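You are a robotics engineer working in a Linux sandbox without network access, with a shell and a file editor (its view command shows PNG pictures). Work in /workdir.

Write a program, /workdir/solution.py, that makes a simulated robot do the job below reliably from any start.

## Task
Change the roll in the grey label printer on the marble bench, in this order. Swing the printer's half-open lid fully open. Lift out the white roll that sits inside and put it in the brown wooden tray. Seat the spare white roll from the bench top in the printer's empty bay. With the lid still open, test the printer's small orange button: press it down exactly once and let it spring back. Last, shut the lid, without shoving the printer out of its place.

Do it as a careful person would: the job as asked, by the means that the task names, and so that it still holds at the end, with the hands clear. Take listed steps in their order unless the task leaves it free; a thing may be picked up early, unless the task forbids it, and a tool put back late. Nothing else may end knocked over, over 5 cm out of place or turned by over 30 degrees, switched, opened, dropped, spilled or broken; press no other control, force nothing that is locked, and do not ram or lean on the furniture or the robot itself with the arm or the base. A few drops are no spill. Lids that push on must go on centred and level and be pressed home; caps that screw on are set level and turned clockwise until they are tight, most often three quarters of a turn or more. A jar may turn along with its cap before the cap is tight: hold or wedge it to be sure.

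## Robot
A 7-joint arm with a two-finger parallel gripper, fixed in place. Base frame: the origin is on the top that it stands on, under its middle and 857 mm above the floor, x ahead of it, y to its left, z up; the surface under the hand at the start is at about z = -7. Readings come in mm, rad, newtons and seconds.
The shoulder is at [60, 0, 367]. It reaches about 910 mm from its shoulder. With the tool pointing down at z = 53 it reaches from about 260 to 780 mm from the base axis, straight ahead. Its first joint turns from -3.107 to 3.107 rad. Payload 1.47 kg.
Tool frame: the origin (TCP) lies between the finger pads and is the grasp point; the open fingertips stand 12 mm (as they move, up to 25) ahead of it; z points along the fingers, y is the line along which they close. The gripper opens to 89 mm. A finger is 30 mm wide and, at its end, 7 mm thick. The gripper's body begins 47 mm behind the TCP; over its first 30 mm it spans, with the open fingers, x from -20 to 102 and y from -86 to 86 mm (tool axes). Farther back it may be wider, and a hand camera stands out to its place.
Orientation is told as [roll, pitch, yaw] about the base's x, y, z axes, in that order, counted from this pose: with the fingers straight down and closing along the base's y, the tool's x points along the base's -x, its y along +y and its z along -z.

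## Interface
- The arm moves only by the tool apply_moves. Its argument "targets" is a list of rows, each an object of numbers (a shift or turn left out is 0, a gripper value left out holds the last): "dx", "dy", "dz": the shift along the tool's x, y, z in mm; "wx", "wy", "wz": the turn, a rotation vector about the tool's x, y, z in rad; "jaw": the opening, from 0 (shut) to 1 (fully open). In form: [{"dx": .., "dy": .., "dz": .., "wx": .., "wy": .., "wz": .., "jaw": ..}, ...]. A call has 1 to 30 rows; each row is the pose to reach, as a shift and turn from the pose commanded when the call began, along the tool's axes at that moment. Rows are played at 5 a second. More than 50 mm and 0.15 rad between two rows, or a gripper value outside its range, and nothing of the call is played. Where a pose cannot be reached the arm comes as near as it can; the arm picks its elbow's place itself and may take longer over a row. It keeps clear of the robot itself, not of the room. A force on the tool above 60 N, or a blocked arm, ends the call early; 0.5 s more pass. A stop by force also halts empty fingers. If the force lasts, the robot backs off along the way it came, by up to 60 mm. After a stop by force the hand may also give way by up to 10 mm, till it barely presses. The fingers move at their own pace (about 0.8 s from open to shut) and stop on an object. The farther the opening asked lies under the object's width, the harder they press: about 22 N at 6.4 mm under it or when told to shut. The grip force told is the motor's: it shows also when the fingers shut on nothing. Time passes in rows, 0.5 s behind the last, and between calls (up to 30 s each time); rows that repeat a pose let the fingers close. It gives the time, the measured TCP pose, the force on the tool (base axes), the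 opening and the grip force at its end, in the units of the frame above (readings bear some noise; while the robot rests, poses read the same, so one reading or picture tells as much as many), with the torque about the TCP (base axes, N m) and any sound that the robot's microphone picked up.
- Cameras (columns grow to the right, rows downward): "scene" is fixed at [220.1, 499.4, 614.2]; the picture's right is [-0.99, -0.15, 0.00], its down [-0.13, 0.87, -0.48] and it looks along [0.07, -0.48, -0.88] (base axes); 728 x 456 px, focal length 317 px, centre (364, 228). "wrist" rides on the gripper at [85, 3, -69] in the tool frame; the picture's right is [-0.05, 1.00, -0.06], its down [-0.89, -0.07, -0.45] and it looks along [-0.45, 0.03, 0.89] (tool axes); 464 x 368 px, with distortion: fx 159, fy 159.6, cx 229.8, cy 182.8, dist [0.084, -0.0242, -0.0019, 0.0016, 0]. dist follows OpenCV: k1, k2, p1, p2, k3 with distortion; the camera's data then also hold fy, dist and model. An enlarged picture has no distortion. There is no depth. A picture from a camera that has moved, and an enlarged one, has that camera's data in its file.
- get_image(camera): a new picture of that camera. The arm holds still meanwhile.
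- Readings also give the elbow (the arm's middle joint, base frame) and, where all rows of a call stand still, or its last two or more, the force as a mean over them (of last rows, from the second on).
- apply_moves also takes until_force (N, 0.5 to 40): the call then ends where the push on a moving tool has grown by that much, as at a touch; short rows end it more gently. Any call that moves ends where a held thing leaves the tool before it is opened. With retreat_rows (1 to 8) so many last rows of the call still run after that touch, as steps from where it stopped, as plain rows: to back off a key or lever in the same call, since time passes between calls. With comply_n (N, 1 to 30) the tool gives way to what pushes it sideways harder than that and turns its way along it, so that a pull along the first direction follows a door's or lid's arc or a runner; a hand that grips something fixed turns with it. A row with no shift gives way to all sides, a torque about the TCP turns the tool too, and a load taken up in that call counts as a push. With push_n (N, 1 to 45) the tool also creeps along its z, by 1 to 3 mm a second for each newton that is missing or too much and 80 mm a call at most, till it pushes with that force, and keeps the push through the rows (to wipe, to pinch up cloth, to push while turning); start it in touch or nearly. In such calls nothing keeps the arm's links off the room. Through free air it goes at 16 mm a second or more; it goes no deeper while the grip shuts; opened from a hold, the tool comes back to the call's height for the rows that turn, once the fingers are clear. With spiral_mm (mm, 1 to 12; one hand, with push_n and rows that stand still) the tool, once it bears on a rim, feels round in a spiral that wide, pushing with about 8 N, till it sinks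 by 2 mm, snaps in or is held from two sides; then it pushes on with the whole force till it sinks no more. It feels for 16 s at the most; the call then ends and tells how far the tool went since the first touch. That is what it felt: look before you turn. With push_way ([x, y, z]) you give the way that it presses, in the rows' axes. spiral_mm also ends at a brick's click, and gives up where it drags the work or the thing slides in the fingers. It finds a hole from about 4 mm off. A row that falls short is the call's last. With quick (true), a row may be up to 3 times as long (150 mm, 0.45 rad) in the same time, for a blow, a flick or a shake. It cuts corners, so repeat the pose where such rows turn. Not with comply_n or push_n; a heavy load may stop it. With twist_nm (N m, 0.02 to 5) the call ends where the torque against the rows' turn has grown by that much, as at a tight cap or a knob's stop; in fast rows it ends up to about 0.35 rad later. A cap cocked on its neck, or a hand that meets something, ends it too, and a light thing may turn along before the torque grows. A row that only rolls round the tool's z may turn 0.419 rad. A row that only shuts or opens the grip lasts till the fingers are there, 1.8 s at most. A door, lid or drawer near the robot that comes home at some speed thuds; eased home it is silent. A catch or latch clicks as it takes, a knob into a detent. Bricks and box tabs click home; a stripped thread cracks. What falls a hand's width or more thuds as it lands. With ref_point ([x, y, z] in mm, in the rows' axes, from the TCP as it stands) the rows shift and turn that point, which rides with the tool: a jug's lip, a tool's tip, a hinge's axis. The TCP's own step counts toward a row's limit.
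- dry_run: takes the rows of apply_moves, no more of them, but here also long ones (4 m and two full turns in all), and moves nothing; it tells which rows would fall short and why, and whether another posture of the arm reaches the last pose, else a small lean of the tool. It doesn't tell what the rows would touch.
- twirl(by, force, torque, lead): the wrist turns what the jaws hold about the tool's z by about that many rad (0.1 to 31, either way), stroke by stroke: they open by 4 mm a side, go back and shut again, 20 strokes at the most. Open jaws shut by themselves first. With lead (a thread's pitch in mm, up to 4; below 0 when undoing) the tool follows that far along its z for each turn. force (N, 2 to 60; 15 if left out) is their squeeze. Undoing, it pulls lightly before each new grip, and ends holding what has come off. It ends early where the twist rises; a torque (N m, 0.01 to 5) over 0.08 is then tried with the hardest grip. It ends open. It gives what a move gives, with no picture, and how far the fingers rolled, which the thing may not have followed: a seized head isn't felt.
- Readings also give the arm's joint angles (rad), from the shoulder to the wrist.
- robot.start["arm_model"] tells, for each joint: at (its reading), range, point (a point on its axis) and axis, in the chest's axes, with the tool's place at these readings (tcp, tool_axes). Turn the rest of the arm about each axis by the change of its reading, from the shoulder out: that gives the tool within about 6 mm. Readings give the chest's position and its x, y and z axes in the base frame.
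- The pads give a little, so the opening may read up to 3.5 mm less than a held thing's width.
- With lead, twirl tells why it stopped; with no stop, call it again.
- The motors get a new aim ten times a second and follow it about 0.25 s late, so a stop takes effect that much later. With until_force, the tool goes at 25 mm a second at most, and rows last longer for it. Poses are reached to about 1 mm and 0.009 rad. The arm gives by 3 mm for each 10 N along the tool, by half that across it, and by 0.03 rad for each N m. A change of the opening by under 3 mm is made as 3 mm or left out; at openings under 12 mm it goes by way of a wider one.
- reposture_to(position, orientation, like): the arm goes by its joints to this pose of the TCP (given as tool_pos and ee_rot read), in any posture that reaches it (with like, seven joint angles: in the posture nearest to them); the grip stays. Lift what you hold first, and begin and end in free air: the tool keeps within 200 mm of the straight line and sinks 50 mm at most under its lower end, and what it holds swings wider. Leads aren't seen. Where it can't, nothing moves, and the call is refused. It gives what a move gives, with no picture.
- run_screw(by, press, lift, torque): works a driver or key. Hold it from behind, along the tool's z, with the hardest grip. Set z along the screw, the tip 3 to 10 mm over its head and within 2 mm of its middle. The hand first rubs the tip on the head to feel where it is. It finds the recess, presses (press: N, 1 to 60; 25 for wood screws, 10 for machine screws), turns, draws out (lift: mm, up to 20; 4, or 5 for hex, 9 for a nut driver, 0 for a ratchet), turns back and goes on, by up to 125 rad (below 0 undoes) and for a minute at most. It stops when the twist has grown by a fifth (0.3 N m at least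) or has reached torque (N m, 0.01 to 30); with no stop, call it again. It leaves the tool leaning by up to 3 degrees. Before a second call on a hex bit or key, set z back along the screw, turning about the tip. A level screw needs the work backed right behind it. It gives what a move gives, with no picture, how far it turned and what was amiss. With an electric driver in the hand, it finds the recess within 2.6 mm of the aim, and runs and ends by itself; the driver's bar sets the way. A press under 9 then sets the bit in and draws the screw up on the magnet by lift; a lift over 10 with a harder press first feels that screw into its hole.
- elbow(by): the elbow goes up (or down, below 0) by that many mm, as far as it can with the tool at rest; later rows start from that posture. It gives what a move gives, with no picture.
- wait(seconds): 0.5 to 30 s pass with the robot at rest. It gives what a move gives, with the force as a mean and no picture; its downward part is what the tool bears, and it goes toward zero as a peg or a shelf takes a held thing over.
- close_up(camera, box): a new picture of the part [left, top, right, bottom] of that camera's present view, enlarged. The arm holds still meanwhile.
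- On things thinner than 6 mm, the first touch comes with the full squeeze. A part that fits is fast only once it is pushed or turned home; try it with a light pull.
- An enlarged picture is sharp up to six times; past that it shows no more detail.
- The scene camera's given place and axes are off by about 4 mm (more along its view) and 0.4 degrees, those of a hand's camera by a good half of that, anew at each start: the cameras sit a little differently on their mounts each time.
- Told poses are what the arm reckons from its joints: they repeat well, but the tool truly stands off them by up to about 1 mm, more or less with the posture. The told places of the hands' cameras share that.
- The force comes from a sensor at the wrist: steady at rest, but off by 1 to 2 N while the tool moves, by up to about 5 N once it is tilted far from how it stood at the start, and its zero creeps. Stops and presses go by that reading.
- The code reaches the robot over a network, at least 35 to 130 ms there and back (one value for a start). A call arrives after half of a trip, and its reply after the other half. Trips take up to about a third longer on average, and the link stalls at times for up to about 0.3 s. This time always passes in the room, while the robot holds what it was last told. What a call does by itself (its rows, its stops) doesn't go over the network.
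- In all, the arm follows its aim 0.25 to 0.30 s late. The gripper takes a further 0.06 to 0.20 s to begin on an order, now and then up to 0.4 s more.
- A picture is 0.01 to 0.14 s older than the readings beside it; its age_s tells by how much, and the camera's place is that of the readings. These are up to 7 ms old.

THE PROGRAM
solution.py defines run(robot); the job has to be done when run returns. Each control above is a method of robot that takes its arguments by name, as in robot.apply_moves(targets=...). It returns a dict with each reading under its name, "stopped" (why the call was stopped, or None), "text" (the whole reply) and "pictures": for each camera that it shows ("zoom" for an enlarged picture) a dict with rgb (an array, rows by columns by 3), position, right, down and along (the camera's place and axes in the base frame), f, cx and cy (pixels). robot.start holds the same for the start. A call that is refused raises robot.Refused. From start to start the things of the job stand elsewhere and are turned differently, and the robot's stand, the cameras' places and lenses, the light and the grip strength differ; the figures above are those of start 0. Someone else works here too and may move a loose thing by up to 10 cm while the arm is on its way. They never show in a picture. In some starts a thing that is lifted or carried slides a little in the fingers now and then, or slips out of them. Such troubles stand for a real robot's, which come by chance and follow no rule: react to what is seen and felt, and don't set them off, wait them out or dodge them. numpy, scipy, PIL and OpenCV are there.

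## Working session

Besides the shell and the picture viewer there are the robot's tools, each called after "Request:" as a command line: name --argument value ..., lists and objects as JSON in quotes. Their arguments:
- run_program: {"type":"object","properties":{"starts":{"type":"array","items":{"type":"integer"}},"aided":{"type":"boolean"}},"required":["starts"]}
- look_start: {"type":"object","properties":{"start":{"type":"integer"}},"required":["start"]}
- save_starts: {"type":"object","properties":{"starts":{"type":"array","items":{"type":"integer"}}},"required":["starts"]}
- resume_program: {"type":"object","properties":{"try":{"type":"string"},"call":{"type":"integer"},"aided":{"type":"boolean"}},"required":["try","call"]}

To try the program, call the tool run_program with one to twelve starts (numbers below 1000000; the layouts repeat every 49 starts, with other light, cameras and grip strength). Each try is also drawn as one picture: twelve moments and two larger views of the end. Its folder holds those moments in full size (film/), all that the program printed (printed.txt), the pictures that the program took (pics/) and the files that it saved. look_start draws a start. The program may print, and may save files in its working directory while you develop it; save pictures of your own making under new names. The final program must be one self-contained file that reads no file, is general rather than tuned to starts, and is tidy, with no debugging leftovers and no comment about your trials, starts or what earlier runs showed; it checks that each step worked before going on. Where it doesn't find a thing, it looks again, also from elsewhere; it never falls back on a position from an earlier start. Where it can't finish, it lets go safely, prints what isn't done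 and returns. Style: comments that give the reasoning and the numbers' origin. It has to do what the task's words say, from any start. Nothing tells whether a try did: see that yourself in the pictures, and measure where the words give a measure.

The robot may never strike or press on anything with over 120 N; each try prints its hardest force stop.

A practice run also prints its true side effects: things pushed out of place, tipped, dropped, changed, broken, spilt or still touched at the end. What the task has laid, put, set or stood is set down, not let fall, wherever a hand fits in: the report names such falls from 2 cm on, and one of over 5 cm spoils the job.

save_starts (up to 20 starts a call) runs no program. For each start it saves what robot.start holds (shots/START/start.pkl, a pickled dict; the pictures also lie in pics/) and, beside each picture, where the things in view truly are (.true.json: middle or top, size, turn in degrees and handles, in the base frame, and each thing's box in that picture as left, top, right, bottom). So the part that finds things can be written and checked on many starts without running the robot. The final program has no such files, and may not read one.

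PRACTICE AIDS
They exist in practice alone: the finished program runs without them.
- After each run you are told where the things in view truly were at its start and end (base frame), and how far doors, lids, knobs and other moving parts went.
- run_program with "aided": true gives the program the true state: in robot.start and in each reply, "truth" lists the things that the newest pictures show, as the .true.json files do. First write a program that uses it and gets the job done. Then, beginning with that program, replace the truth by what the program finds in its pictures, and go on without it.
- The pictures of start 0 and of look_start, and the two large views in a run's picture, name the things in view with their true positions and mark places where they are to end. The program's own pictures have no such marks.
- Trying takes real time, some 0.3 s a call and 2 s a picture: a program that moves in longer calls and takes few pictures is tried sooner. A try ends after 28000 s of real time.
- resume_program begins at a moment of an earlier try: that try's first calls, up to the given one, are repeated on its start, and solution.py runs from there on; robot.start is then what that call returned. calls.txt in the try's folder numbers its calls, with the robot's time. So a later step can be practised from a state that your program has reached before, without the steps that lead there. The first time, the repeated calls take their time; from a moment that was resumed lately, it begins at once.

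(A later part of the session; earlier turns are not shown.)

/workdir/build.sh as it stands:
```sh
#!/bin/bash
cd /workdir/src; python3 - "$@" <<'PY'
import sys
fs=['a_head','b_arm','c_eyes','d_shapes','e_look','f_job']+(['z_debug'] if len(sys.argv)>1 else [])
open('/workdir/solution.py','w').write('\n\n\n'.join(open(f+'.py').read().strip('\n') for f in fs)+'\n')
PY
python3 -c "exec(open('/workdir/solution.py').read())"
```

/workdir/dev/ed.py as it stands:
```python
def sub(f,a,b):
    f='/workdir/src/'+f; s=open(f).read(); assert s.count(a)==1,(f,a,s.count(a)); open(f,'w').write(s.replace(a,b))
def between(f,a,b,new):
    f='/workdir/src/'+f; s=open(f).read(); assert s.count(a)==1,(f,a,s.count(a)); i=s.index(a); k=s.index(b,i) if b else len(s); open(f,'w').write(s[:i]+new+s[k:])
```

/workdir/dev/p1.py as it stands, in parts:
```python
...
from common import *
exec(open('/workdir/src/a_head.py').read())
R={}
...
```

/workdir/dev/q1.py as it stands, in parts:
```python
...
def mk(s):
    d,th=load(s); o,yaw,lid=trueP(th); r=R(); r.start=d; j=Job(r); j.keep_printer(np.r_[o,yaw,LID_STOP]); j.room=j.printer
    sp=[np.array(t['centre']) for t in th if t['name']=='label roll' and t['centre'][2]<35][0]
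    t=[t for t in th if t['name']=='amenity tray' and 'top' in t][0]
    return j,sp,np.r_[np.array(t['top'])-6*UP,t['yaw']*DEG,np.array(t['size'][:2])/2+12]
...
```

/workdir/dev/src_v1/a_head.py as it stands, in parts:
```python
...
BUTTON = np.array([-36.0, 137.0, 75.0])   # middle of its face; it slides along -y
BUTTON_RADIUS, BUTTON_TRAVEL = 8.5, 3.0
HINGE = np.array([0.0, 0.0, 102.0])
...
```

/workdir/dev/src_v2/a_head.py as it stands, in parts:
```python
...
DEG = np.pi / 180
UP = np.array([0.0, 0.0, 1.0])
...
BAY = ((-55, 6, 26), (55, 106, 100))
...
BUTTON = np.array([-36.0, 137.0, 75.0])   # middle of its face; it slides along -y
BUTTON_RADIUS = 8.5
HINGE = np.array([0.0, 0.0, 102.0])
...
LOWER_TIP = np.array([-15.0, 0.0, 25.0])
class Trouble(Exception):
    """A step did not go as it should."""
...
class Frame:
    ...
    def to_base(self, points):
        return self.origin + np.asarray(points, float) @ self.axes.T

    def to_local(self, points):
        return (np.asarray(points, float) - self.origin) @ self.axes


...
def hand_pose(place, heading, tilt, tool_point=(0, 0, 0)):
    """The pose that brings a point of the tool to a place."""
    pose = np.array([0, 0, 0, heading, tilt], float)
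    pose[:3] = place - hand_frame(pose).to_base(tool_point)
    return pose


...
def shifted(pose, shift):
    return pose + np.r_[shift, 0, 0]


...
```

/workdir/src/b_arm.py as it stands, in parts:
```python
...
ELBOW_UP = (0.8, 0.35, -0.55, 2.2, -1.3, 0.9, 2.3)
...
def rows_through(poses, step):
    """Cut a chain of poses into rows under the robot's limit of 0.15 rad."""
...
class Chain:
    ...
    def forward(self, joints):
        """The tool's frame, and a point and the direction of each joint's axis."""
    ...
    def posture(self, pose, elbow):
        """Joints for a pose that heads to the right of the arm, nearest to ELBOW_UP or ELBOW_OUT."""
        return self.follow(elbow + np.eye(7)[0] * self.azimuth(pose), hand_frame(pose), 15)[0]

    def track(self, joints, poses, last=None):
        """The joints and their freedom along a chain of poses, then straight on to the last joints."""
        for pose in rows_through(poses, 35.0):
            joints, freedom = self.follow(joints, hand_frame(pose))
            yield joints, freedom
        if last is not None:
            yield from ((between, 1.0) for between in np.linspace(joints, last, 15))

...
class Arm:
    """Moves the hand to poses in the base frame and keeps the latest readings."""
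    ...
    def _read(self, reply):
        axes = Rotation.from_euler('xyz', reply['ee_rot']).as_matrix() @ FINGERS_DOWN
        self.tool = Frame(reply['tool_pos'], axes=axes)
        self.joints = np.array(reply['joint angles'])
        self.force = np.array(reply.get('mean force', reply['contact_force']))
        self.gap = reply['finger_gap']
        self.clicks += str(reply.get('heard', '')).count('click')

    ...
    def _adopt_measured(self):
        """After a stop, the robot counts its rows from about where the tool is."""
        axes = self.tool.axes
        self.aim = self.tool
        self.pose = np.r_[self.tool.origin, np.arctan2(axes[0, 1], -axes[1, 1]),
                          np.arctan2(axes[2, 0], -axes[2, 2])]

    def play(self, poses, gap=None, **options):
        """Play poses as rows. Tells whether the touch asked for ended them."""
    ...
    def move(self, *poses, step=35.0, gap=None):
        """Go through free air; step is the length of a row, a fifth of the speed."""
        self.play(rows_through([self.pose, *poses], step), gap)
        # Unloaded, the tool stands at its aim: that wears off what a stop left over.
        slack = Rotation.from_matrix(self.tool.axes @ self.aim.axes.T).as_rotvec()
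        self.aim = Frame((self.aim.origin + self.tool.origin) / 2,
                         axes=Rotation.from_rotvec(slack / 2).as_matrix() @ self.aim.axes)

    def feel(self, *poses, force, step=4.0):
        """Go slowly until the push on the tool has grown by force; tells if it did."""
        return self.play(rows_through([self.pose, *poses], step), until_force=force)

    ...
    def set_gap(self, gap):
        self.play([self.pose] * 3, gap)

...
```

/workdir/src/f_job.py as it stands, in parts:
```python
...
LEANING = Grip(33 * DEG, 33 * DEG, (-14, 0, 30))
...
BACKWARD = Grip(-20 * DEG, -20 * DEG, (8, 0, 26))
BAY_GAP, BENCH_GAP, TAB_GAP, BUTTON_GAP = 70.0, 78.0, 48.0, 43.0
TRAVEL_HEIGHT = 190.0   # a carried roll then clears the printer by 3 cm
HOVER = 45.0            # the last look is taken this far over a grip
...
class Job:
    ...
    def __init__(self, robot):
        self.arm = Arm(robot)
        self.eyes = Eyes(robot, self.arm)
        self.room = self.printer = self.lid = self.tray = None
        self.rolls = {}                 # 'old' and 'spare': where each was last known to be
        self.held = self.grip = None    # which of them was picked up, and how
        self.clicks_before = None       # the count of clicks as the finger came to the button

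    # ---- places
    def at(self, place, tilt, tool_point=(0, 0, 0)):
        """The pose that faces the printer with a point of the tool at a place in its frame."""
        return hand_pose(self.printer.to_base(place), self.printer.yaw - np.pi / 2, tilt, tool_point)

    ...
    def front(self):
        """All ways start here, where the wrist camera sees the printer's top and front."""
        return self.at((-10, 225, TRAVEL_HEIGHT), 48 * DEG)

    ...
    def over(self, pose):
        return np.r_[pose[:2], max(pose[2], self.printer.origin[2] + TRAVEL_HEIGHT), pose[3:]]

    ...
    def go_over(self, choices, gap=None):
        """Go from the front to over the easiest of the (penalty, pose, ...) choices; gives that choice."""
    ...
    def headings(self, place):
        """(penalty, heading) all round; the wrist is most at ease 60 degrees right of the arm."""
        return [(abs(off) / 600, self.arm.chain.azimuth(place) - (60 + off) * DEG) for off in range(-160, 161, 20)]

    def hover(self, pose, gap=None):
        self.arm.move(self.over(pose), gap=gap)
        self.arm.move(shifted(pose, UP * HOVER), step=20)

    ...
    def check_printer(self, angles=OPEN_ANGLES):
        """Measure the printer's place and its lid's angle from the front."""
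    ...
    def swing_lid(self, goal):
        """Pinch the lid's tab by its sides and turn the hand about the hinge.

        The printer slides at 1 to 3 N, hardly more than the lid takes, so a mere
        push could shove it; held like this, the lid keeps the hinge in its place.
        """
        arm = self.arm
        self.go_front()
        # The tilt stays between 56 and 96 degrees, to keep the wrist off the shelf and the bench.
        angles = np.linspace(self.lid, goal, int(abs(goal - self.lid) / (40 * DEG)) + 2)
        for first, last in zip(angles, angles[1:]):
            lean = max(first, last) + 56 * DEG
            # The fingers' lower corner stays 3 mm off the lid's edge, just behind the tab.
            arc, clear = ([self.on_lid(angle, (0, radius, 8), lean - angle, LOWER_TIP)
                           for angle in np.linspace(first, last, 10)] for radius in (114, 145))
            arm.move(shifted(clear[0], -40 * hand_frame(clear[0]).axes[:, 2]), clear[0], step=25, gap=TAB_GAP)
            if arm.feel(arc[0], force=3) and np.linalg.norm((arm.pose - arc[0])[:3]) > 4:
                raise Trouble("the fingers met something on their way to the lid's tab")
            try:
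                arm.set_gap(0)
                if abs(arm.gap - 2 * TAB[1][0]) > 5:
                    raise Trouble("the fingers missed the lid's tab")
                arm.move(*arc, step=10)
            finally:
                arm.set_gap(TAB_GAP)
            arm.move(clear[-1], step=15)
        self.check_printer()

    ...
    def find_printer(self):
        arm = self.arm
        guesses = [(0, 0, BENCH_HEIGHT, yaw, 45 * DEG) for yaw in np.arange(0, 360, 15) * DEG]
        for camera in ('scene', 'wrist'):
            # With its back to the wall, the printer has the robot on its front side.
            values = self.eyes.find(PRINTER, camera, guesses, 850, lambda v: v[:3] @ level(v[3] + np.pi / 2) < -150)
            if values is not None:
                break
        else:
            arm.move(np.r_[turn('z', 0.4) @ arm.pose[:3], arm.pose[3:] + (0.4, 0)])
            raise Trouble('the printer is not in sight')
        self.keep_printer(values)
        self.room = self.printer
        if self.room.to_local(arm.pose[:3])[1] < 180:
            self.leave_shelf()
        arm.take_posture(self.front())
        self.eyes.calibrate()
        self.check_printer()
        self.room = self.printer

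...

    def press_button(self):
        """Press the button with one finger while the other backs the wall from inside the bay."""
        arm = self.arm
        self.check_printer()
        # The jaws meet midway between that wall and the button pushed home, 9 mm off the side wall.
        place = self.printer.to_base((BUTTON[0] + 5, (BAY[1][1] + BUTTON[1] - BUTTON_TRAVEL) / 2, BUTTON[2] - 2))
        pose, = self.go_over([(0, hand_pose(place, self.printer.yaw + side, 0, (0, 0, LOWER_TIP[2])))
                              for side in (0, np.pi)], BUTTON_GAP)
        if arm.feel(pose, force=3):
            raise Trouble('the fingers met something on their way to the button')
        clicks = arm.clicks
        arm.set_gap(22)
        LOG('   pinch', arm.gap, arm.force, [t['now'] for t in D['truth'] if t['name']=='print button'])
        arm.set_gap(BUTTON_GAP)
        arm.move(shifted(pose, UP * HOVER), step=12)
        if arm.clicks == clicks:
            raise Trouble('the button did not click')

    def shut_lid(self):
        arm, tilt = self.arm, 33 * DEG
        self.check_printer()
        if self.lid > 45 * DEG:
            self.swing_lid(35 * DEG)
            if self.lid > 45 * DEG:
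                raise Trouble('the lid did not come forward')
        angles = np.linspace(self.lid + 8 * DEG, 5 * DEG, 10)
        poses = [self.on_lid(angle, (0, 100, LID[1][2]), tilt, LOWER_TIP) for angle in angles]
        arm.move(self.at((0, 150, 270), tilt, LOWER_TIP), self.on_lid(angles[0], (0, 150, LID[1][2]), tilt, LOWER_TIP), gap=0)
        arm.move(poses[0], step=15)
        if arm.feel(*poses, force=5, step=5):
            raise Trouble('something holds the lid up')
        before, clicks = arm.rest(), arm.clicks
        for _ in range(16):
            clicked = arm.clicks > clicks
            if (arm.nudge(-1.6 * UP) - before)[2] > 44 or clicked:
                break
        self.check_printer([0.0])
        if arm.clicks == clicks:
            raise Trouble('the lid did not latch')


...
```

```bash
cd /workdir/dev && python3 - <<'E'
from ed import *
sub('a_head.py','BUTTON_RADIUS = 8.5','BUTTON_RADIUS, BUTTON_TRAVEL = 8.5, 3.0')
sub('f_job.py','between 56 and 96 degrees','between 50 and 90 degrees')
sub('f_job.py','max(first, last) + 56 * DEG','max(first, last) + 50 * DEG')
sub('f_job.py','[1] < 180:','[1] < 150:')
sub('f_job.py',"""        self.clicks_before = None       # the count of clicks as the finger came to the button
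""","""        self.pressed = self.latched = False
""")
between('f_job.py','    def press_button(self):','    def shut_lid','''    def press_button(self):
        """Press the button with one finger while the other backs the wall from inside the bay."""
        arm = self.arm
        if self.pressed:
            return
        self.check_printer()
        # The jaws meet midway between that wall and the button pushed home, 9 mm off the side wall.
        place = self.printer.to_base((BUTTON[0] + 5, (BAY[1][1] + BUTTON[1] - BUTTON_TRAVEL) / 2, BUTTON[2] - 2))
        pose = hand_pose(place, self.printer.yaw, 0, (0, 0, LOWER_TIP[2]))
        upright = self.at((-10, 200, TRAVEL_HEIGHT), 0)  # spun while it leans, the wrist would pass a singularity
        arm.move(upright)
        self.hover(pose, BUTTON_GAP)
        clicks = arm.clicks
        try:
            if arm.feel(shifted(pose, UP * 35), pose, force=3):
                raise Trouble('the fingers met something on their way to the button')
            arm.set_gap(22)
            LOG('   pinch', arm.gap, arm.force, [t['now'] for t in D['truth'] if t['name']=='print button'])
        finally:
            arm.set_gap(BUTTON_GAP)
            LOG('   pinch', arm.gap, arm.force, [t['now'] for t in D['truth'] if t['name']=='print button'])
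            self.pressed = arm.clicks > clicks
            arm.move(shifted(pose, UP * HOVER), step=12)
            arm.move(self.over(pose), upright)
        if not self.pressed:
            raise Trouble('the button did not click')

''')
E
cd /workdir; bash build.sh debug
```

```text
(no output)
```

Request:
run_program --starts '[34,16]' --aided true

```text
start 34: the program ran to its end; ended at 230 s after 190 calls; force stops 0; side effects: none; picture: runs/015_start34/film.png
truly, at the start (base frame, mm): label printer lid middle [173.0, -525.0, 143.0], turned to 52.3 degrees (shut 0.0, open 105.0); label roll middle [189.0, -505.0, 43.0], turned 141.0 degrees; amenity tray top [747.0, -438.0, -1.0], turned -41.0 degrees; label roll middle [218.0, -58.0, 17.0], turned -91.0 degrees; label printer bay top [189.0, -505.0, 18.0], turned 141.0 degrees; print button middle [210.0, -422.0, 67.0], slid to -0.0 (shut 0.0, open 3.0); toothpaste tube middle [-29.0, -496.0, 532.0], turned 122.0 degrees; label printer middle [214.0, -474.0, 42.0], turned 141.0 degrees; toothpaste tube middle [-81.0, -456.0, 532.0], turned 142.0 degrees; toothpaste tube middle [-66.0, -547.0, 532.0], turned 130.0 degrees
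truly, at the end (base frame, mm): label printer lid middle [191.0, -506.0, 101.0], turned to -0.0 degrees (shut 0.0, open 105.0); label roll middle [749.0, -438.0, 24.0], turned -142.0 degrees; amenity tray top [747.0, -438.0, -1.0], turned -41.0 degrees; print button middle [211.0, -423.0, 67.0], slid to -0.0 (shut 0.0, open 3.0); label printer middle [215.0, -475.0, 42.0], turned 142.0 degrees; label printer cord middle [108.0, -637.0, 39.0]; toothbrush charger middle [274.0, -711.0, 23.0], turned 141.0 degrees; wrapped jasmine soap middle [-12.0, -173.0, 1.0], turned 128.0 degrees; mini shampoo bottle middle [-72.0, -272.0, 33.0], turned 87.0 degrees; label printer plug middle [42.0, -705.0, 162.0], turned 141.0 degrees; spares drawer middle [307.0, -181.0, -187.0], slid to 0.0 (shut 0.0, open 336.0); steriliser box start button middle [463.0, -723.0, 27.0], slid to -0.0 (shut 0.0, open 3.0); comb middle [517.0, -681.0, -5.0], turned 142.0 degrees; toothbrush charger plug middle [167.0, -805.0, 162.0], turned 141.0 degrees
truly, parts that move: label printer lid turns from 0 (shut) to 105 (open) degrees: 52.3 at the start, -0 to 104 on the way, -0 at the end; print button slides from 0 (shut) to 3 (open) mm: -0 at the start, -0 to 3 on the way, -0 at the end; spares drawer slides from 0 (shut) to 336 (open) mm: 0 at the start, 0 to 0 on the way, 0 at the end; steriliser box start button slides from 0 (shut) to 3 (open) mm: -0 at the start, -0 to -0 on the way, -0 at the end; steriliser box lid turns from 0 (shut) to 105 (open) degrees: -0 at the start, -0 to -0 on the way, -0 at the end; battery drawer slides from 0 (shut) to 336 (open) mm: 0 at the start, 0 to 0 on the way, 0 at the end; travel drawer slides from 0 (shut) to 336 (open) mm: 0 at the start, 0 to 0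 on the way, 0 at the end

start 16: the program ran to its end; ended at 140 s after 116 calls; force stops 0; side effects: label roll tipped; label roll is still touched; pressed on bench shelf with the arm or base; picture: runs/015_start16/film.png
truly, at the start (base frame, mm): label printer lid middle [584.0, 51.0, 139.0], turned to 38.2 degrees (shut 0.0, open 105.0); label roll middle [575.0, 62.0, 48.0], turned -141.0 degrees; amenity tray top [594.0, 555.0, 3.0], turned -76.0 degrees; label roll middle [217.0, 197.0, 22.0], turned -2.0 degrees; print button middle [498.0, 101.0, 72.0], slid to -0.0 (shut 0.0, open 3.0)
truly, at the end (base frame, mm): label printer lid middle [624.0, 3.0, 153.0], turned to 104.7 degrees (shut 0.0, open 105.0); label roll middle [594.0, 557.0, 28.0], turned -77.0 degrees; amenity tray top [594.0, 555.0, 3.0], turned -76.0 degrees; label roll middle [171.0, 190.0, 127.0], turned -16.0 degrees; wrapped jasmine soap middle [178.0, -67.0, 7.0], turned -105.0 degrees; rechargeable battery middle [119.0, -136.0, 22.0], turned -141.0 degrees; rechargeable battery middle [189.0, -144.0, 22.0], turned -141.0 degrees; spares drawer middle [285.0, 248.0, -182.0], slid to 0.0 (shut 0.0, open 336.0); mini shampoo bottle middle [308.0, -122.0, 37.0], turned -138.0 degrees; label printer middle [551.0, 94.0, 47.0], turned -141.0 degrees
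truly, parts that move: label printer lid turns from 0 (shut) to 105 (open) degrees: 38.2 at the start, 38.2 to 104.7 on the way, 104.7 at the end; print button slides from 0 (shut) to 3 (open) mm: -0 at the start, -0 to -0 on the way, -0 at the end; spares drawer slides from 0 (shut) to 336 (open) mm: 0 at the start, 0 to 0 on the way, 0 at the end; steriliser box start button slides from 0 (shut) to 3 (open) mm: -0 at the start, -0 to -0 on the way, -0 at the end; steriliser box lid turns from 0 (shut) to 105 (open) degrees: -0 at the start, -0 to -0 on the way, -0 at the end; battery drawer slides from 0 (shut) to 336 (open) mm: 0 at the start, 0 to 0 on the way, 0 at the end
TROUBLE seat_spare the spare roll is not where it was
TROUBLE seat_spare stopped in row 1: the arm was blocked (forearm on something outside); the commanded pose is now the measured one
TROUBLE seat_spare stopped in row 6: the arm was blocked (forearm on something outside); the commanded pose is now the measured one
TROUBLE seat_spare stopped in row 3: the arm was blocked (forearm on something outside); the commanded pose is now the measured one
```

```bash
cd /workdir && cut -c1-220 runs/015_start16/log.txt; echo; cut -c1-200 runs/015_start34/log.txt | grep -v "find "
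```

```text
  0.0    tr roll [575.  62.  48.] 0; tray [594. 555.   3.] 0; roll [217. 197.  22.] 0; gap 88.9
  0.0    pr [ 0.   0.   0.   0.  38.2] gap 88.9 [0. 0. 0.]
  5.0 find printer scene [608.8  23.4  -3.9   0.7   0.7] m 0.73 err [ 1.8  4.2 -0.9 -0.3 -0.1 38.2] 7s
 11.9    posture [ 0.7 -0.1  0.1  1.9  0.   1.3 -2.4] [ 1.2  0.3 -0.4  2.3 -0.9  0.9  2.4]
 17.5 find printer wrist [610.9  19.7  -1.7   0.7   0.7] m 0.95 err [ 1.1  0.   1.3 -0.2 -0.5 38.2] 3s
 17.5 STEP open_lid [-2.7  0.9  5.8]
 23.4    feel False [0.1 0.2 0.3] [-3.5  3.9  1.4] 38.2
 27.6    pr [ 0.8 -0.6  0.   0.  71.3] gap 30.0 [-1.7  3.7  1.6]
 34.3    feel False [-0.   0.   0.5] [-3.3  3.9  1.3] 71.3
 38.3    pr [  0.8  -0.6   0.    0.  104.6] gap 30.0 [0.4 2.  4.4]
 48.1 find printer wrist [612.6  19.3  -2.7   0.7   1.8] m 0.89 err [  1.4  -0.7   0.3  -0.2  -1.  104.7] 3s
 48.1 STEP remove_roll 
 52.8 find standing_roll scene [218.2 200.3  22. ] m 0.98 err [1.2 3.3 0. ] 4s
 57.6 find tray scene [590.5 556.6  -2.7   1.8 125.9  90.4] m 0.82 err [array([-3.5,  1.6])] 4s
 61.7 find standing_roll scene [574.9  67.6  47.4] m 0.93 err [-1.1  5.6 -0.6] 3s
 67.1 find standing_roll wrist [576.9  62.1  47.9] m 0.97 err [ 0.9  0.1 -0.1] 2s
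 70.1    feel False [-0.3  0.3 -0. ] [-1.1  1.   1.1] 104.7
 71.7    tr held [-14.  -0.  30.] 0; gap 60.1
 82.8    tr held [-17.   0.  31.] 0; gap 59.7
 84.1 find tray wrist [594.9 556.1  -2.7   1.8 124.9  89.5] m 0.61 err [array([0.9, 1.1])] 3s
 87.4    feel True [ 0.4  0.8 11.5] [0.1 0.5 1.2] 104.7
 88.7    tr roll [594. 557.  28.] 0; gap 77.6
 92.5 find standing_roll wrist [594.6 556.7  27.9] m 0.92 err [ 0.6 -0.3 -0.1] 2s
 92.5 STEP seat_spare 
100.4 find standing_roll scene [218.2 200.3  22. ] m 0.99 err [1.2 3.3 0. ] 2s
103.1    posture [ 1.1  0.3 -0.4  2.3 -0.9  1.   2.4] [ 1.6  0.4 -0.9  2.3 -0.8  0.8  2.3]
107.5    tr roll [170. 187.  22.] 0; gap 77.6
108.6    tr roll [160. 186.  22.] 0; gap 77.6
109.8 find standing_roll wrist None m 0.18 err  2s
109.8 TROUBLE the spare roll is not where it was [-194.1  386.4   96.4]
109.8 STEP seat_spare 
116.2    posture [ 1.6  0.4 -0.8  2.3 -0.8  0.8  2.3] [ 1.2  0.3 -0.4  2.3 -0.9  0.9  2.4]
118.7 find standing_roll scene [162.  188.9  22.3] m 0.82 err [2.  2.9 0.3] 2s
121.4    posture [ 1.2  0.3 -0.4  2.3 -0.9  0.9  2.4] [ 1.6  0.4 -0.9  2.3 -0.8  0.8  2.3]
128.4 find standing_roll wrist [159.7 185.7  20.7] m 0.74 err [-0.3 -0.3 -1.3] 2s
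131.4    feel False [-0.3 -0.5  0.1] [ 0.2  0.3 -0.7] 104.7
133.0    tr held [ 9.  0. 26.] 0; gap 60.1
135.3    >> ['the forearm leant on something, up to 215 N', 'hardest press of base, trunk or arm so far: 209 N', 'stops so far: 1', 'stopped in row 1: the arm was blocked (forearm on something outside); the commanded pos
135.3 TROUBLE stopped in row 1: the arm was blocked (forearm on something outside); the commanded pose is now the measured one [-248.8  411.7   52.4]
135.3 STEP seat_spare 
138.0    >> ['the forearm leant on something, up to 133 N', 'hardest press of base, trunk or arm so far: 209 N', 'stops so far: 2', 'stopped in row 6: the arm was blocked (forearm on something outside); the commanded pos
138.0    tr held [17.  0. 18.] 0; gap 59.3
138.0 TROUBLE stopped in row 6: the arm was blocked (forearm on something outside); the commanded pose is now the measured one [-247.3  412.7  137.1]
138.0 STEP seat_spare 
139.9    >> ['the forearm leant on something, up to 105 N', 'hardest press of base, trunk or arm so far: 209 N', 'stops so far: 3', 'stopped in row 3: the arm was blocked (forearm on something outside); the commanded pos
139.9 TROUBLE stopped in row 3: the arm was blocked (forearm on something outside); the commanded pose is now the measured one [-246.4  415.2  152. ]

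  0.0    tr roll [ 189. -505.   43.] 0; tray [ 747. -438.   -1.] 0; roll [218. -58.  17.] 0; gap 88.8
  0.0    pr [ 0.   0.   0.   0.  52.3] gap 88.8 [0. 0. 0.]
  9.1    posture [-1.  -0.2  0.1  2.1  0.   1.3  2.2] [-0.2  0.2 -0.5  2.4 -1.   0.9  2.4]
 15.0 STEP open_lid [-3.9 -1.8  5. ]
 20.8    feel False [-0.3 -0.1 -0.4] [-1.8  1.8  1.6] 52.3
 24.8    pr [ 0.6 -0.8  0.   0.  78.1] gap 29.9 [-2.   0.4  2. ]
 31.3    feel False [ 0.4  0.1 -0.3] [-1.8  1.8  1.8] 78.1
 35.3    pr [  0.6  -0.8   0.    0.  104. ] gap 29.9 [-0.9 -0.5  2.5]
 44.6 STEP remove_roll 
 67.3    feel False [ 0.  -0.2  0.5] [-0.7  0.5  0.8] 104.0
 68.9    tr held [-14.  -0.  30.] 0; gap 60.0
 85.1    feel True [ 0.4 -0.3 10.9] [-0.3 -0.5  2.1] 104.0
 86.7    tr roll [ 749. -438.   24.] 0; gap 78.0
 90.6 STEP seat_spare 
101.5    posture [-0.2  0.2 -0.4  2.4 -1.1  0.9  2.4] [ 0.2  0.3 -0.9  2.4 -0.9  0.7  2.3]
111.3    feel False [0.4 0.4 0.1] [-0.7  0.6  0.8] 104.0
112.9    tr held [-14.  -0.  30.] 0; gap 59.1
119.8    posture [ 0.3  0.4 -1.   2.4 -0.9  0.7  2.3] [-0.2  0.2 -0.5  2.4 -1.   0.9  2.4]
130.5    feel True [ 0.9  0.1 10.3] [-0.7  0.6  0.4] 104.0
136.0 STEP press_button 
152.2    feel False [ 0.1  0.3 -0.5] [ 0.   0.1 -0.1] 104.0
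154.3    >> ['heard: click']
154.3    pinch 28.8 [-0.2  0.1  0.1] [3.0]
155.7    pinch 42.3 [-0.2  0.1 -0.2] [-0.0]
160.7 STEP shut_lid 
173.2    feel False [ 0.4 -0.6 -0.3] [-1.   1.   0.5] 104.0
174.8    pr [  2.   -0.9   0.    0.8 104. ] gap 29.9 [-1.4 -0.1  0.6]
177.2    tr roll [ 194. -504.   43.] 0; gap 29.9
177.2    pr [ 2.5  3.3  0.   0.8 71.9] gap 29.9 [-2.7  0.4  4. ]
184.0    feel False [ 0.6  0.1 -0.2] [-1.2  1.5  1. ] 71.9
188.1    pr [ 0.8  0.6  0.   0.4 36.6] gap 29.9 [-2.9 -0.9  1.6]
195.0    posture [ 0.1  0.3 -0.8  2.4 -1.   0.8  2.4] [-0.2  0.2 -0.5  2.4 -1.1  0.9  2.4]
205.6    pr [0.8 0.6 0.  0.4 4.6] gap 0.0 [-1.  -0.   0.5]
205.6    feel False [0.6 1.1 0.1] [-0.8  0.6  0.5] 4.6
208.6    nudge [-0.9 -0.   0.8] [  0.8 100.4 150.5] 3.7 [-0.0]
209.4    pr [0.8 0.6 0.  0.4 3.1] gap 0.0 [-1.   0.3  1.9]
210.5    nudge [-0.9 -0.   1.1] [  1.1 100.5 148.7] 2.7 [-0.0]
212.4    nudge [-1.2 -0.3  2.3] [  0.9 100.9 148.1] 2.5 [-0.0]
214.3    nudge [-2.4  0.2  5.8] [  1.  100.9 147.6] 2.2 [-0.0]
216.2    nudge [-2.9  0.6  7.5] [  1.3 100.7 147.1] 2.0 [-0.0]
217.0    pr [2.2 0.5 0.  0.  1.8] gap 0.0 [-3.1  0.5  9.4]
218.1    nudge [-3.1  0.5  9.4] [ -0.2 100.7 146.8] 1.8 [-0.0]
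219.0    tr roll [ 192. -507.   43.] 0; gap 0.0
220.1    nudge [-2.5  1.2 10.5] [  0.2 100.8 145.7] 1.0 [-0.0]
220.9    >> ['heard: click']
222.0    nudge [-1.6  0.1 11. ] [ -0.2 100.9 144.5] 0.5 [-0.0]
222.8    pr [ 2.8 -0.3  0.   0.  -0. ] gap 0.0 [-3.1  1.3 12.8]
223.9    nudge [-2.4  0.4 12.9] [  0.2 100.8 143.7] -0.0 [-0.0]
```

View /workdir/runs/015_start16/film.png

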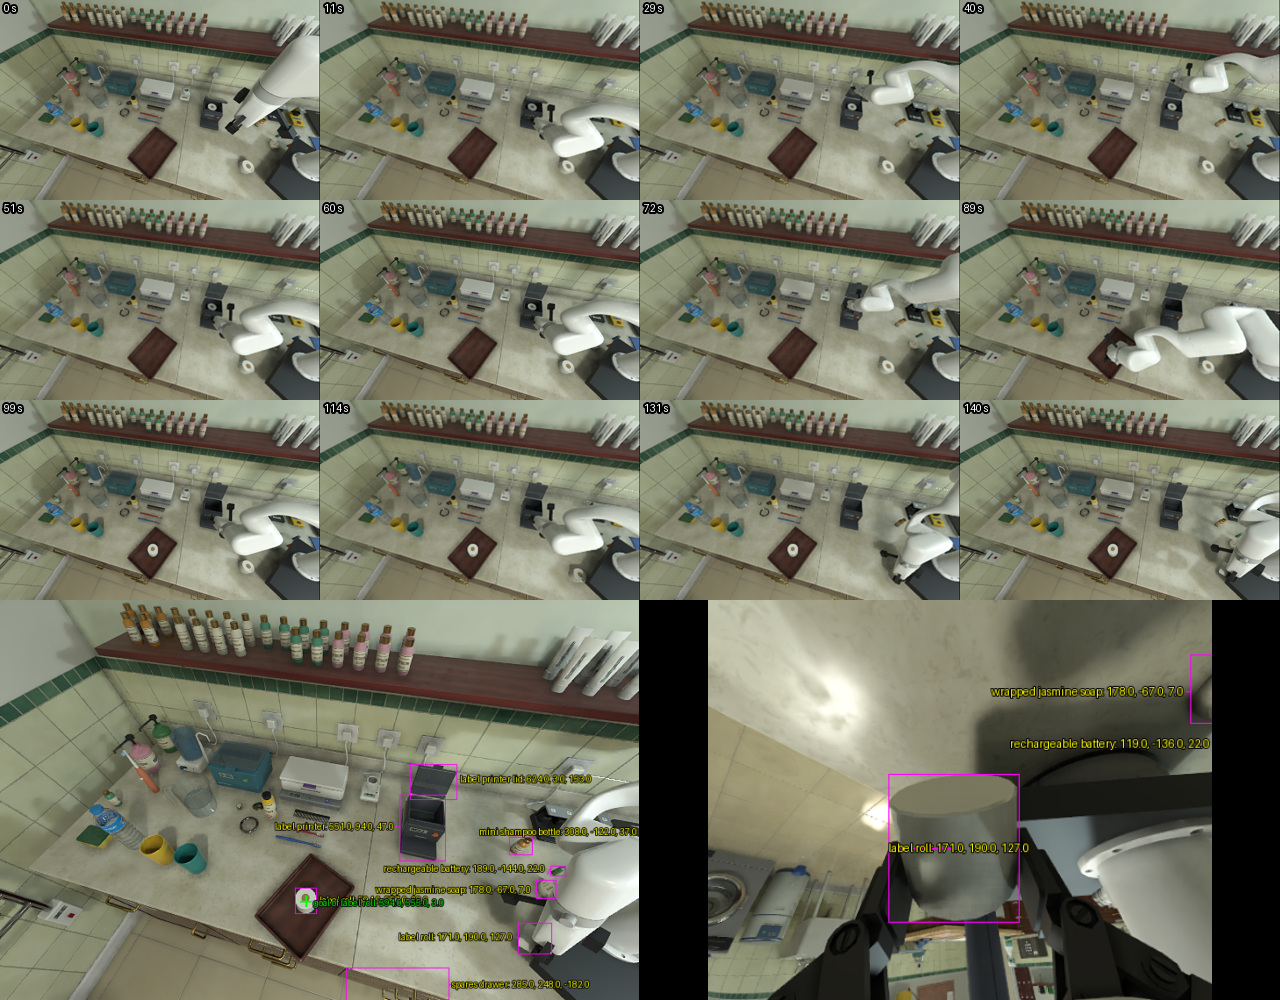

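```bash
cd /workdir && tail -22 runs/015_start16/calls.txt | cut -c1-420; ls runs/015_start16/pics | tail -5; ls runs/015_start16/film
```

```text
95 111.4 s apply_moves
96 114.2 s apply_moves
97 115.4 s reposture_to
98 116.2 s apply_moves
99 117.3 s wait
100 117.4 s get_image
101 117.5 s close_up
102 118.7 s wait
103 120.6 s reposture_to
104 121.4 s apply_moves
105 124.4 s apply_moves
106 126.1 s apply_moves
107 127.2 s wait
108 127.2 s get_image
109 127.3 s close_up
110 128.4 s wait
111 129.4 s apply_moves
112 131.4 s apply_moves
113 133.0 s apply_moves
114 135.3 s apply_moves
115 138.0 s apply_moves
116 139.9 s apply_moves
117_zoom.png
125_wrist.json
125_wrist.png
126_zoom.json
126_zoom.png
00_0s.png
01_11s.png
02_29s.png
03_40s.png
04_51s.png
05_60s.png
06_72s.png
07_89s.png
08_99s.png
09_114s.png
10_131s.png
11_140s.png
```

```bash
cd /workdir/dev && cat > q7.py <<'E'
from q1 import *
np.set_printoptions(precision=2, suppress=True, linewidth=200)
j,sp,tr=mk(16); ch=j.arm.chain
print(ch.low,ch.high); print(ch.points, ch.axes)
roll=np.array([162,188.9,22.3])
j.arm.take_posture=lambda p,e=ELBOW_UP: got.append(e); j.hover=lambda *a:None; got=[]
pose,grip=j.go_over([(penalty + detour, hand_pose(roll, heading, grip.tilt_taking, grip.middle), grip) for grip, detour in ((LEANING, 0), (BACKWARD, 0.6)) for penalty, heading in j.headings(roll)])
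print(pose,grip,got,j.front())
for q,f in ch.track(ch.posture(j.front(),got[0]),[j.front(),j.over(pose),pose,j.over(pose)]):
    t,p,a=ch.forward(q); print(q,'%.2f'%f,t.origin,p[3],p[5])
E
python3 q7.py; cd ..; python3 -c "
import cv2,numpy as np
a=[cv2.imread('runs/015_start16/film/%s.png'%n) for n in ('10_131s','11_140s')]; print(a[0].shape); b=cv2.imread('runs/015_start16/pics/125_wrist.png')
cv2.imwrite('pics/s1.png',np.hstack(a))"
```

```text
[-3.05 -2.02 -3.05 -0.05 -3.05 -1.66 -3.05] [3.05 2.06 3.05 3.16 3.05 3.11 3.05]
[[ 60.   -0.2 366.9]
 [ 60.   -0.2 366.9]
 [ 42.3 -14.1 659.1]
 [ 81.2  20.9 663.1]
 [342.  255.3 644.7]
 [342.  255.3 644.7]
 [398.6 306.2 547.8]] [[ 0.    0.    1.  ]
 [-0.62  0.79  0.  ]
 [-0.06 -0.05  1.  ]
 [-0.67  0.74 -0.01]
 [ 0.72  0.64 -0.27]
 [-0.67  0.74  0.  ]
 [ 0.    0.   -1.  ]]
[163.37 188.94  49.47   0.03  -0.35] Grip(tilt_taking=-0.3490658503988659, tilt_leaving=-0.3490658503988659, middle=(8, 0, 26)) [(1.1, 0.6, -0.95, 2.3, -1.3, 0.5, 2.1)] [460.74 187.66 187.    -0.89   0.84]
[ 1.7   0.24 -0.95  2.43 -0.84  0.77  2.25] 0.30 [435.96 187.77 187.  ] [ 89.53 104.68 643.96] [303.3  242.27 401.74]
[ 1.73  0.07 -0.99  2.52 -0.92  0.75  2.23] 0.27 [411.18 187.87 187.  ] [ 95.05  56.57 657.04] [289.67 217.32 412.95]
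[ 1.74 -0.1  -1.    2.6  -0.99  0.77  2.19] 0.27 [386.4  187.98 187.  ] [103.86   5.89 661.3 ] [278.34 193.85 421.46]
[ 1.73 -0.26 -1.    2.67 -1.02  0.79  2.13] 0.29 [361.62 188.09 187.  ] [111.16 -41.42 657.28] [268.19 172.4  427.23]
[ 1.7  -0.4  -0.99  2.73 -1.01  0.81  2.03] 0.31 [336.84 188.19 187.  ] [115.37 -82.38 647.64] [258.91 153.52 430.74]
[ 1.69 -0.53 -1.    2.79 -0.98  0.83  1.92] 0.33 [312.06 188.3  187.  ] [ 117.94 -117.07  634.52] [250.76 137.74 432.7 ]
[ 1.68 -0.63 -1.01  2.83 -0.93  0.86  1.8 ] 0.33 [287.28 188.41 187.  ] [ 120.52 -145.72  619.48] [244.11 125.39 433.67]
[ 1.68 -0.73 -1.03  2.85 -0.87  0.91  1.68] 0.34 [262.5  188.51 187.  ] [ 124.3  -168.28  604.07] [239.18 116.58 433.91]
[ 1.7  -0.8  -1.05  2.87 -0.8   0.95  1.58] 0.34 [237.72 188.62 187.  ] [ 130.16 -184.7   589.77] [236.   111.34 433.39]
[ 1.73 -0.86 -1.08  2.88 -0.73  1.    1.49] 0.34 [212.93 188.73 187.  ] [ 138.69 -195.11  577.73] [234.32 109.65 431.89]
[ 1.78 -0.89 -1.12  2.88 -0.67  1.05  1.41] 0.34 [188.15 188.83 187.  ] [ 150.22 -199.76  568.57] [233.68 111.52 429.14]
[ 1.84 -0.91 -1.16  2.88 -0.61  1.09  1.34] 0.34 [163.37 188.94 187.  ] [ 164.83 -198.83  562.33] [233.44 116.92 424.87]
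[ 1.91 -0.81 -1.31  2.9  -0.68  0.94  1.32] 0.30 [163.37 188.94 152.62] [ 176.06 -174.05  578.89] [232.11 117.23 390.97]
[ 2.06 -0.69 -1.51  2.91 -0.73  0.76  1.3 ] 0.25 [163.37 188.94 118.23] [ 192.93 -137.9   594.94] [230.95 117.52 357.01]
[ 2.32 -0.59 -1.81  2.9  -0.79  0.58  1.3 ] 0.21 [163.37 188.94  83.85] [215.6  -93.38 602.99] [230.76 117.57 322.69]
[ 2.64 -0.59 -2.16  2.85 -0.89  0.43  1.35] 0.21 [163.37 188.94  49.47] [244.3  -51.84 594.93] [234.14 116.77 287.09]
[ 2.33 -0.53 -1.8   2.91 -0.7   0.54  1.23] 0.19 [163.37 188.94  83.86] [207.16 -79.86 613.14] [226.3  118.91 324.31]
[ 2.03 -0.58 -1.45  2.93 -0.59  0.7   1.2 ] 0.22 [163.37 188.94 118.24] [ 176.5  -116.46  614.99] [223.85 119.8  359.57]
[ 1.86 -0.7  -1.23  2.92 -0.55  0.87  1.22] 0.28 [163.37 188.94 152.62] [ 157.6  -155.34  601.51] [225.46 119.21 393.37]
[ 1.78 -0.82 -1.08  2.89 -0.5   1.03  1.25] 0.32 [163.37 188.94 187.  ] [ 145.73 -184.54  584.39] [227.49 118.52 427.02]
(400, 640, 3)
```

View /workdir/pics/s1.png

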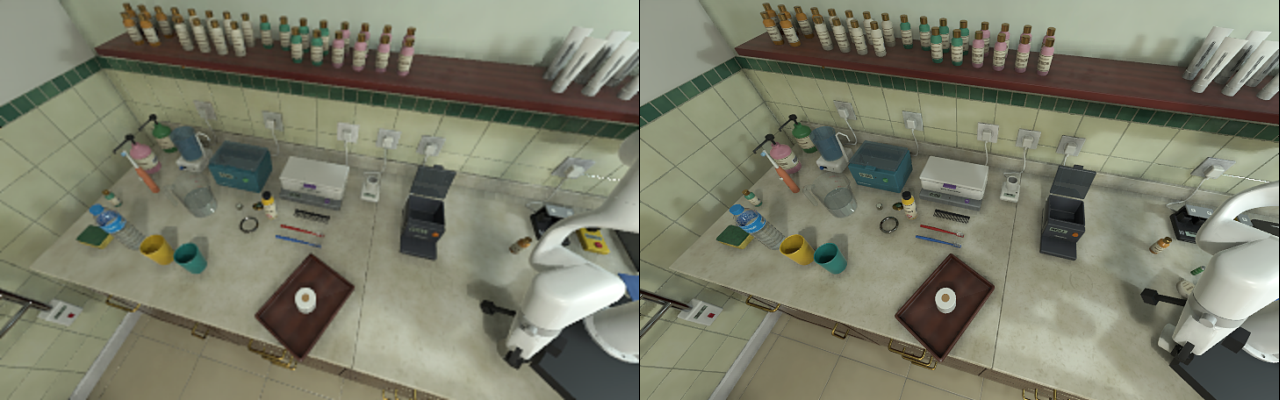

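```bash
cd /workdir && cat > solution.py <<'E'
import numpy as np
np.set_printoptions(precision=2, suppress=True, linewidth=200)
def run(robot):
    r=robot.start
    print(r['text'])
    print(robot.dry_run(targets=[dict(dz=-40)])['text'])
E
```

```text
(no output)
```

Request:
resume_program --try "015_start16" --call 105

```text
start 16: the program ran to its end; ended at 125 s after 1 calls; force stops 0; side effects: none; picture: runs/016_start16/film.png
truly, at the start (base frame, mm): label printer lid middle [584.0, 51.0, 139.0], turned to 38.2 degrees (shut 0.0, open 105.0); label roll middle [575.0, 62.0, 48.0], turned -141.0 degrees; amenity tray top [594.0, 555.0, 3.0], turned -76.0 degrees; label roll middle [217.0, 197.0, 22.0], turned -2.0 degrees; print button middle [498.0, 101.0, 72.0], slid to -0.0 (shut 0.0, open 3.0)
truly, at the end (base frame, mm): label printer lid middle [624.0, 3.0, 153.0], turned to 104.7 degrees (shut 0.0, open 105.0); label roll middle [594.0, 557.0, 28.0], turned -77.0 degrees; amenity tray top [594.0, 555.0, 3.0], turned -76.0 degrees; label roll middle [160.0, 186.0, 22.0], turned -1.0 degrees; wrapped jasmine soap middle [178.0, -67.0, 7.0], turned -105.0 degrees; rechargeable battery middle [119.0, -136.0, 22.0], turned -141.0 degrees; rechargeable battery middle [189.0, -144.0, 22.0], turned -141.0 degrees; mini shampoo bottle middle [308.0, -122.0, 37.0], turned -138.0 degrees; spares drawer middle [285.0, 248.0, -182.0], slid to 0.0 (shut 0.0, open 336.0); label printer middle [551.0, 94.0, 47.0], turned -141.0 degrees
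truly, parts that move: label printer lid turns from 0 (shut) to 105 (open) degrees: 38.2 at the start, 38.2 to 104.7 on the way, 104.7 at the end; print button slides from 0 (shut) to 3 (open) mm: -0 at the start, -0 to -0 on the way, -0 at the end; spares drawer slides from 0 (shut) to 336 (open) mm: 0 at the start, 0 to 0 on the way, 0 at the end; steriliser box lid turns from 0 (shut) to 105 (open) degrees: -0 at the start, -0 to -0 on the way, -0 at the end; battery drawer slides from 0 (shut) to 336 (open) mm: 0 at the start, 0 to 0 on the way, 0 at the end
time_s: 124.4
tool_pos: [163.4, 188.0, 186.8]
ee_rot: [-0.005, -0.346, -3.11]
contact_force: [0.3, 0.4, -0.8]
wrist_torque: [-0.05, 0.1, 0.02]
finger_gap: 77.6
finger_force: 0.0
joint angles: [1.808, -0.89, -1.131, 2.889, -0.576, 1.068, 1.306]
elbow: [155.9, -196.0, 568.9]
joints allow a turn about the tool's z of: [2.443, -4.887]
chest position: [0.0, -0.2, 366.9]
chest axes: [[1.0, 0.0, 0.0], [0.0, 1.0, 0.0], [0.0, 0.0, 1.0]]
every row is in reach
```

Request:
resume_program --try "015_start16" --call 113

```text
start 16: the program ran to its end; ended at 133 s after 1 calls; force stops 0; side effects: label roll is still touched; picture: runs/017_start16/film.png
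truly, at the start (base frame, mm): label printer lid middle [584.0, 51.0, 139.0], turned to 38.2 degrees (shut 0.0, open 105.0); label roll middle [575.0, 62.0, 48.0], turned -141.0 degrees; amenity tray top [594.0, 555.0, 3.0], turned -76.0 degrees; label roll middle [217.0, 197.0, 22.0], turned -2.0 degrees; print button middle [498.0, 101.0, 72.0], slid to -0.0 (shut 0.0, open 3.0)
truly, at the end (base frame, mm): label printer lid middle [624.0, 3.0, 153.0], turned to 104.7 degrees (shut 0.0, open 105.0); label roll middle [594.0, 557.0, 28.0], turned -77.0 degrees; amenity tray top [594.0, 555.0, 3.0], turned -76.0 degrees; label roll middle [160.0, 185.0, 22.0], turned -1.0 degrees; spares drawer middle [285.0, 248.0, -182.0], slid to 0.0 (shut 0.0, open 336.0); mini shampoo bottle middle [308.0, -122.0, 37.0], turned -138.0 degrees; label printer middle [551.0, 94.0, 47.0], turned -141.0 degrees
truly, parts that move: label printer lid turns from 0 (shut) to 105 (open) degrees: 38.2 at the start, 38.2 to 104.7 on the way, 104.7 at the end; print button slides from 0 (shut) to 3 (open) mm: -0 at the start, -0 to -0 on the way, -0 at the end; spares drawer slides from 0 (shut) to 336 (open) mm: 0 at the start, 0 to 0 on the way, 0 at the end
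time_s: 133.0
tool_pos: [161.0, 185.5, 49.7]
ee_rot: [-0.002, -0.349, -3.11]
contact_force: [-0.1, -0.2, 0.5]
mean force: [0.19, 0.38, -0.24]
wrist_torque: [-0.07, -0.01, 0.0]
finger_gap: 60.1
finger_force: 23.5
joint angles: [2.641, -0.564, -2.164, 2.871, -0.873, 0.41, 1.325]
elbow: [239.9, -49.0, 598.9]
joints allow a turn about the tool's z of: [0.349, -0.349]
chest position: [0.0, -0.2, 366.9]
chest axes: [[1.0, 0.0, 0.0], [0.0, 1.0, 0.0], [0.0, 0.0, 1.0]]
every row is in reach
```

```bash
cd /workdir && bash build.sh && cat >> solution.py <<'E'
np.set_printoptions(precision=2, suppress=True, linewidth=200)
def run(robot):
    a=Arm.__new__(Arm); a.robot=robot; a.clicks=0; a.gap_asked=0; a._read(robot.start); a._adopt_measured()
    def rows(ps):
        out=[]
        for frame in map(hand_frame, ps):
            spin = Rotation.from_matrix(a.aim.axes.T @ frame.axes).as_rotvec()
            out.append(dict(zip(('dx', 'dy', 'dz', 'wx', 'wy', 'wz'), np.r_[a.aim.to_local(frame.origin), spin].tolist())))
        return out
    print(robot.dry_run(targets=rows(rows_through([a.pose,shifted(a.pose,UP*137)],20)))['text'])
    for k in range(14):
        a.play([shifted(a.pose,UP*10)]); print(a.tool.origin,a.joints)
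E
```

```text
(no output)
```

Request:
resume_program --try "015_start16" --call 113

```text
start 16: the program ran to its end; ended at 145 s after 15 calls; force stops 0; side effects: label roll tipped; label roll is still touched; picture: runs/018_start16/film.png
truly, at the start (base frame, mm): label printer lid middle [584.0, 51.0, 139.0], turned to 38.2 degrees (shut 0.0, open 105.0); label roll middle [575.0, 62.0, 48.0], turned -141.0 degrees; amenity tray top [594.0, 555.0, 3.0], turned -76.0 degrees; label roll middle [217.0, 197.0, 22.0], turned -2.0 degrees; print button middle [498.0, 101.0, 72.0], slid to -0.0 (shut 0.0, open 3.0)
truly, at the end (base frame, mm): label printer lid middle [624.0, 3.0, 153.0], turned to 104.7 degrees (shut 0.0, open 105.0); label roll middle [594.0, 557.0, 28.0], turned -77.0 degrees; amenity tray top [594.0, 555.0, 3.0], turned -76.0 degrees; label roll middle [171.0, 186.0, 166.0], turned -16.0 degrees; wrapped jasmine soap middle [178.0, -67.0, 7.0], turned -105.0 degrees; rechargeable battery middle [119.0, -136.0, 22.0], turned -141.0 degrees; rechargeable battery middle [189.0, -144.0, 22.0], turned -141.0 degrees; mini shampoo bottle middle [308.0, -122.0, 37.0], turned -138.0 degrees; spares drawer middle [285.0, 248.0, -182.0], slid to 0.0 (shut 0.0, open 336.0); label printer middle [551.0, 94.0, 47.0], turned -141.0 degrees
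truly, parts that move: label printer lid turns from 0 (shut) to 105 (open) degrees: 38.2 at the start, 38.2 to 104.7 on the way, 104.7 at the end; print button slides from 0 (shut) to 3 (open) mm: -0 at the start, -0 to -0 on the way, -0 at the end; spares drawer slides from 0 (shut) to 336 (open) mm: 0 at the start, 0 to 0 on the way, 0 at the end
every row is in reach
[160.7 185.1  59.4] [ 2.55 -0.55 -2.06  2.89 -0.82  0.44  1.29]
[160.8 185.1  69.8] [ 2.45 -0.54 -1.95  2.9  -0.77  0.48  1.26]
[163.1 185.4  78.8] [ 2.36 -0.52 -1.84  2.92 -0.74  0.51  1.25]
[162.6 185.6  88.3] [ 2.25 -0.18 -1.46  2.96  0.12  0.44  0.67]
[160.8 184.5  97.6] [ 2.02 -0.21 -1.23  2.97  0.06  0.49  0.74]
[161.1 185.8 109.8] [ 1.87 -0.28 -1.13  2.97 -0.04  0.56  0.81]
[161.3 185.5 119.7] [ 1.78 -0.34 -1.06  2.97 -0.11  0.61  0.86]
[161.1 185.7 129.7] [ 1.72 -0.39 -1.    2.96 -0.15  0.66  0.9 ]
[161.  185.7 139.5] [ 1.67 -0.44 -0.95  2.96 -0.18  0.72  0.93]
[160.9 185.4 149.8] [ 1.62 -0.49 -0.91  2.96 -0.2   0.77  0.96]
[161.1 185.4 159.4] [ 1.59 -0.53 -0.88  2.95 -0.21  0.82  0.98]
[160.9 185.3 169.9] [ 1.56 -0.58 -0.84  2.94 -0.22  0.87  1.  ]
[160.9 185.9 179.3] [ 1.55 -0.61 -0.81  2.93 -0.22  0.92  1.01]
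[160.9 185.9 189.5] [ 1.55 -0.66 -0.81  2.92 -0.24  0.97  1.04]
```

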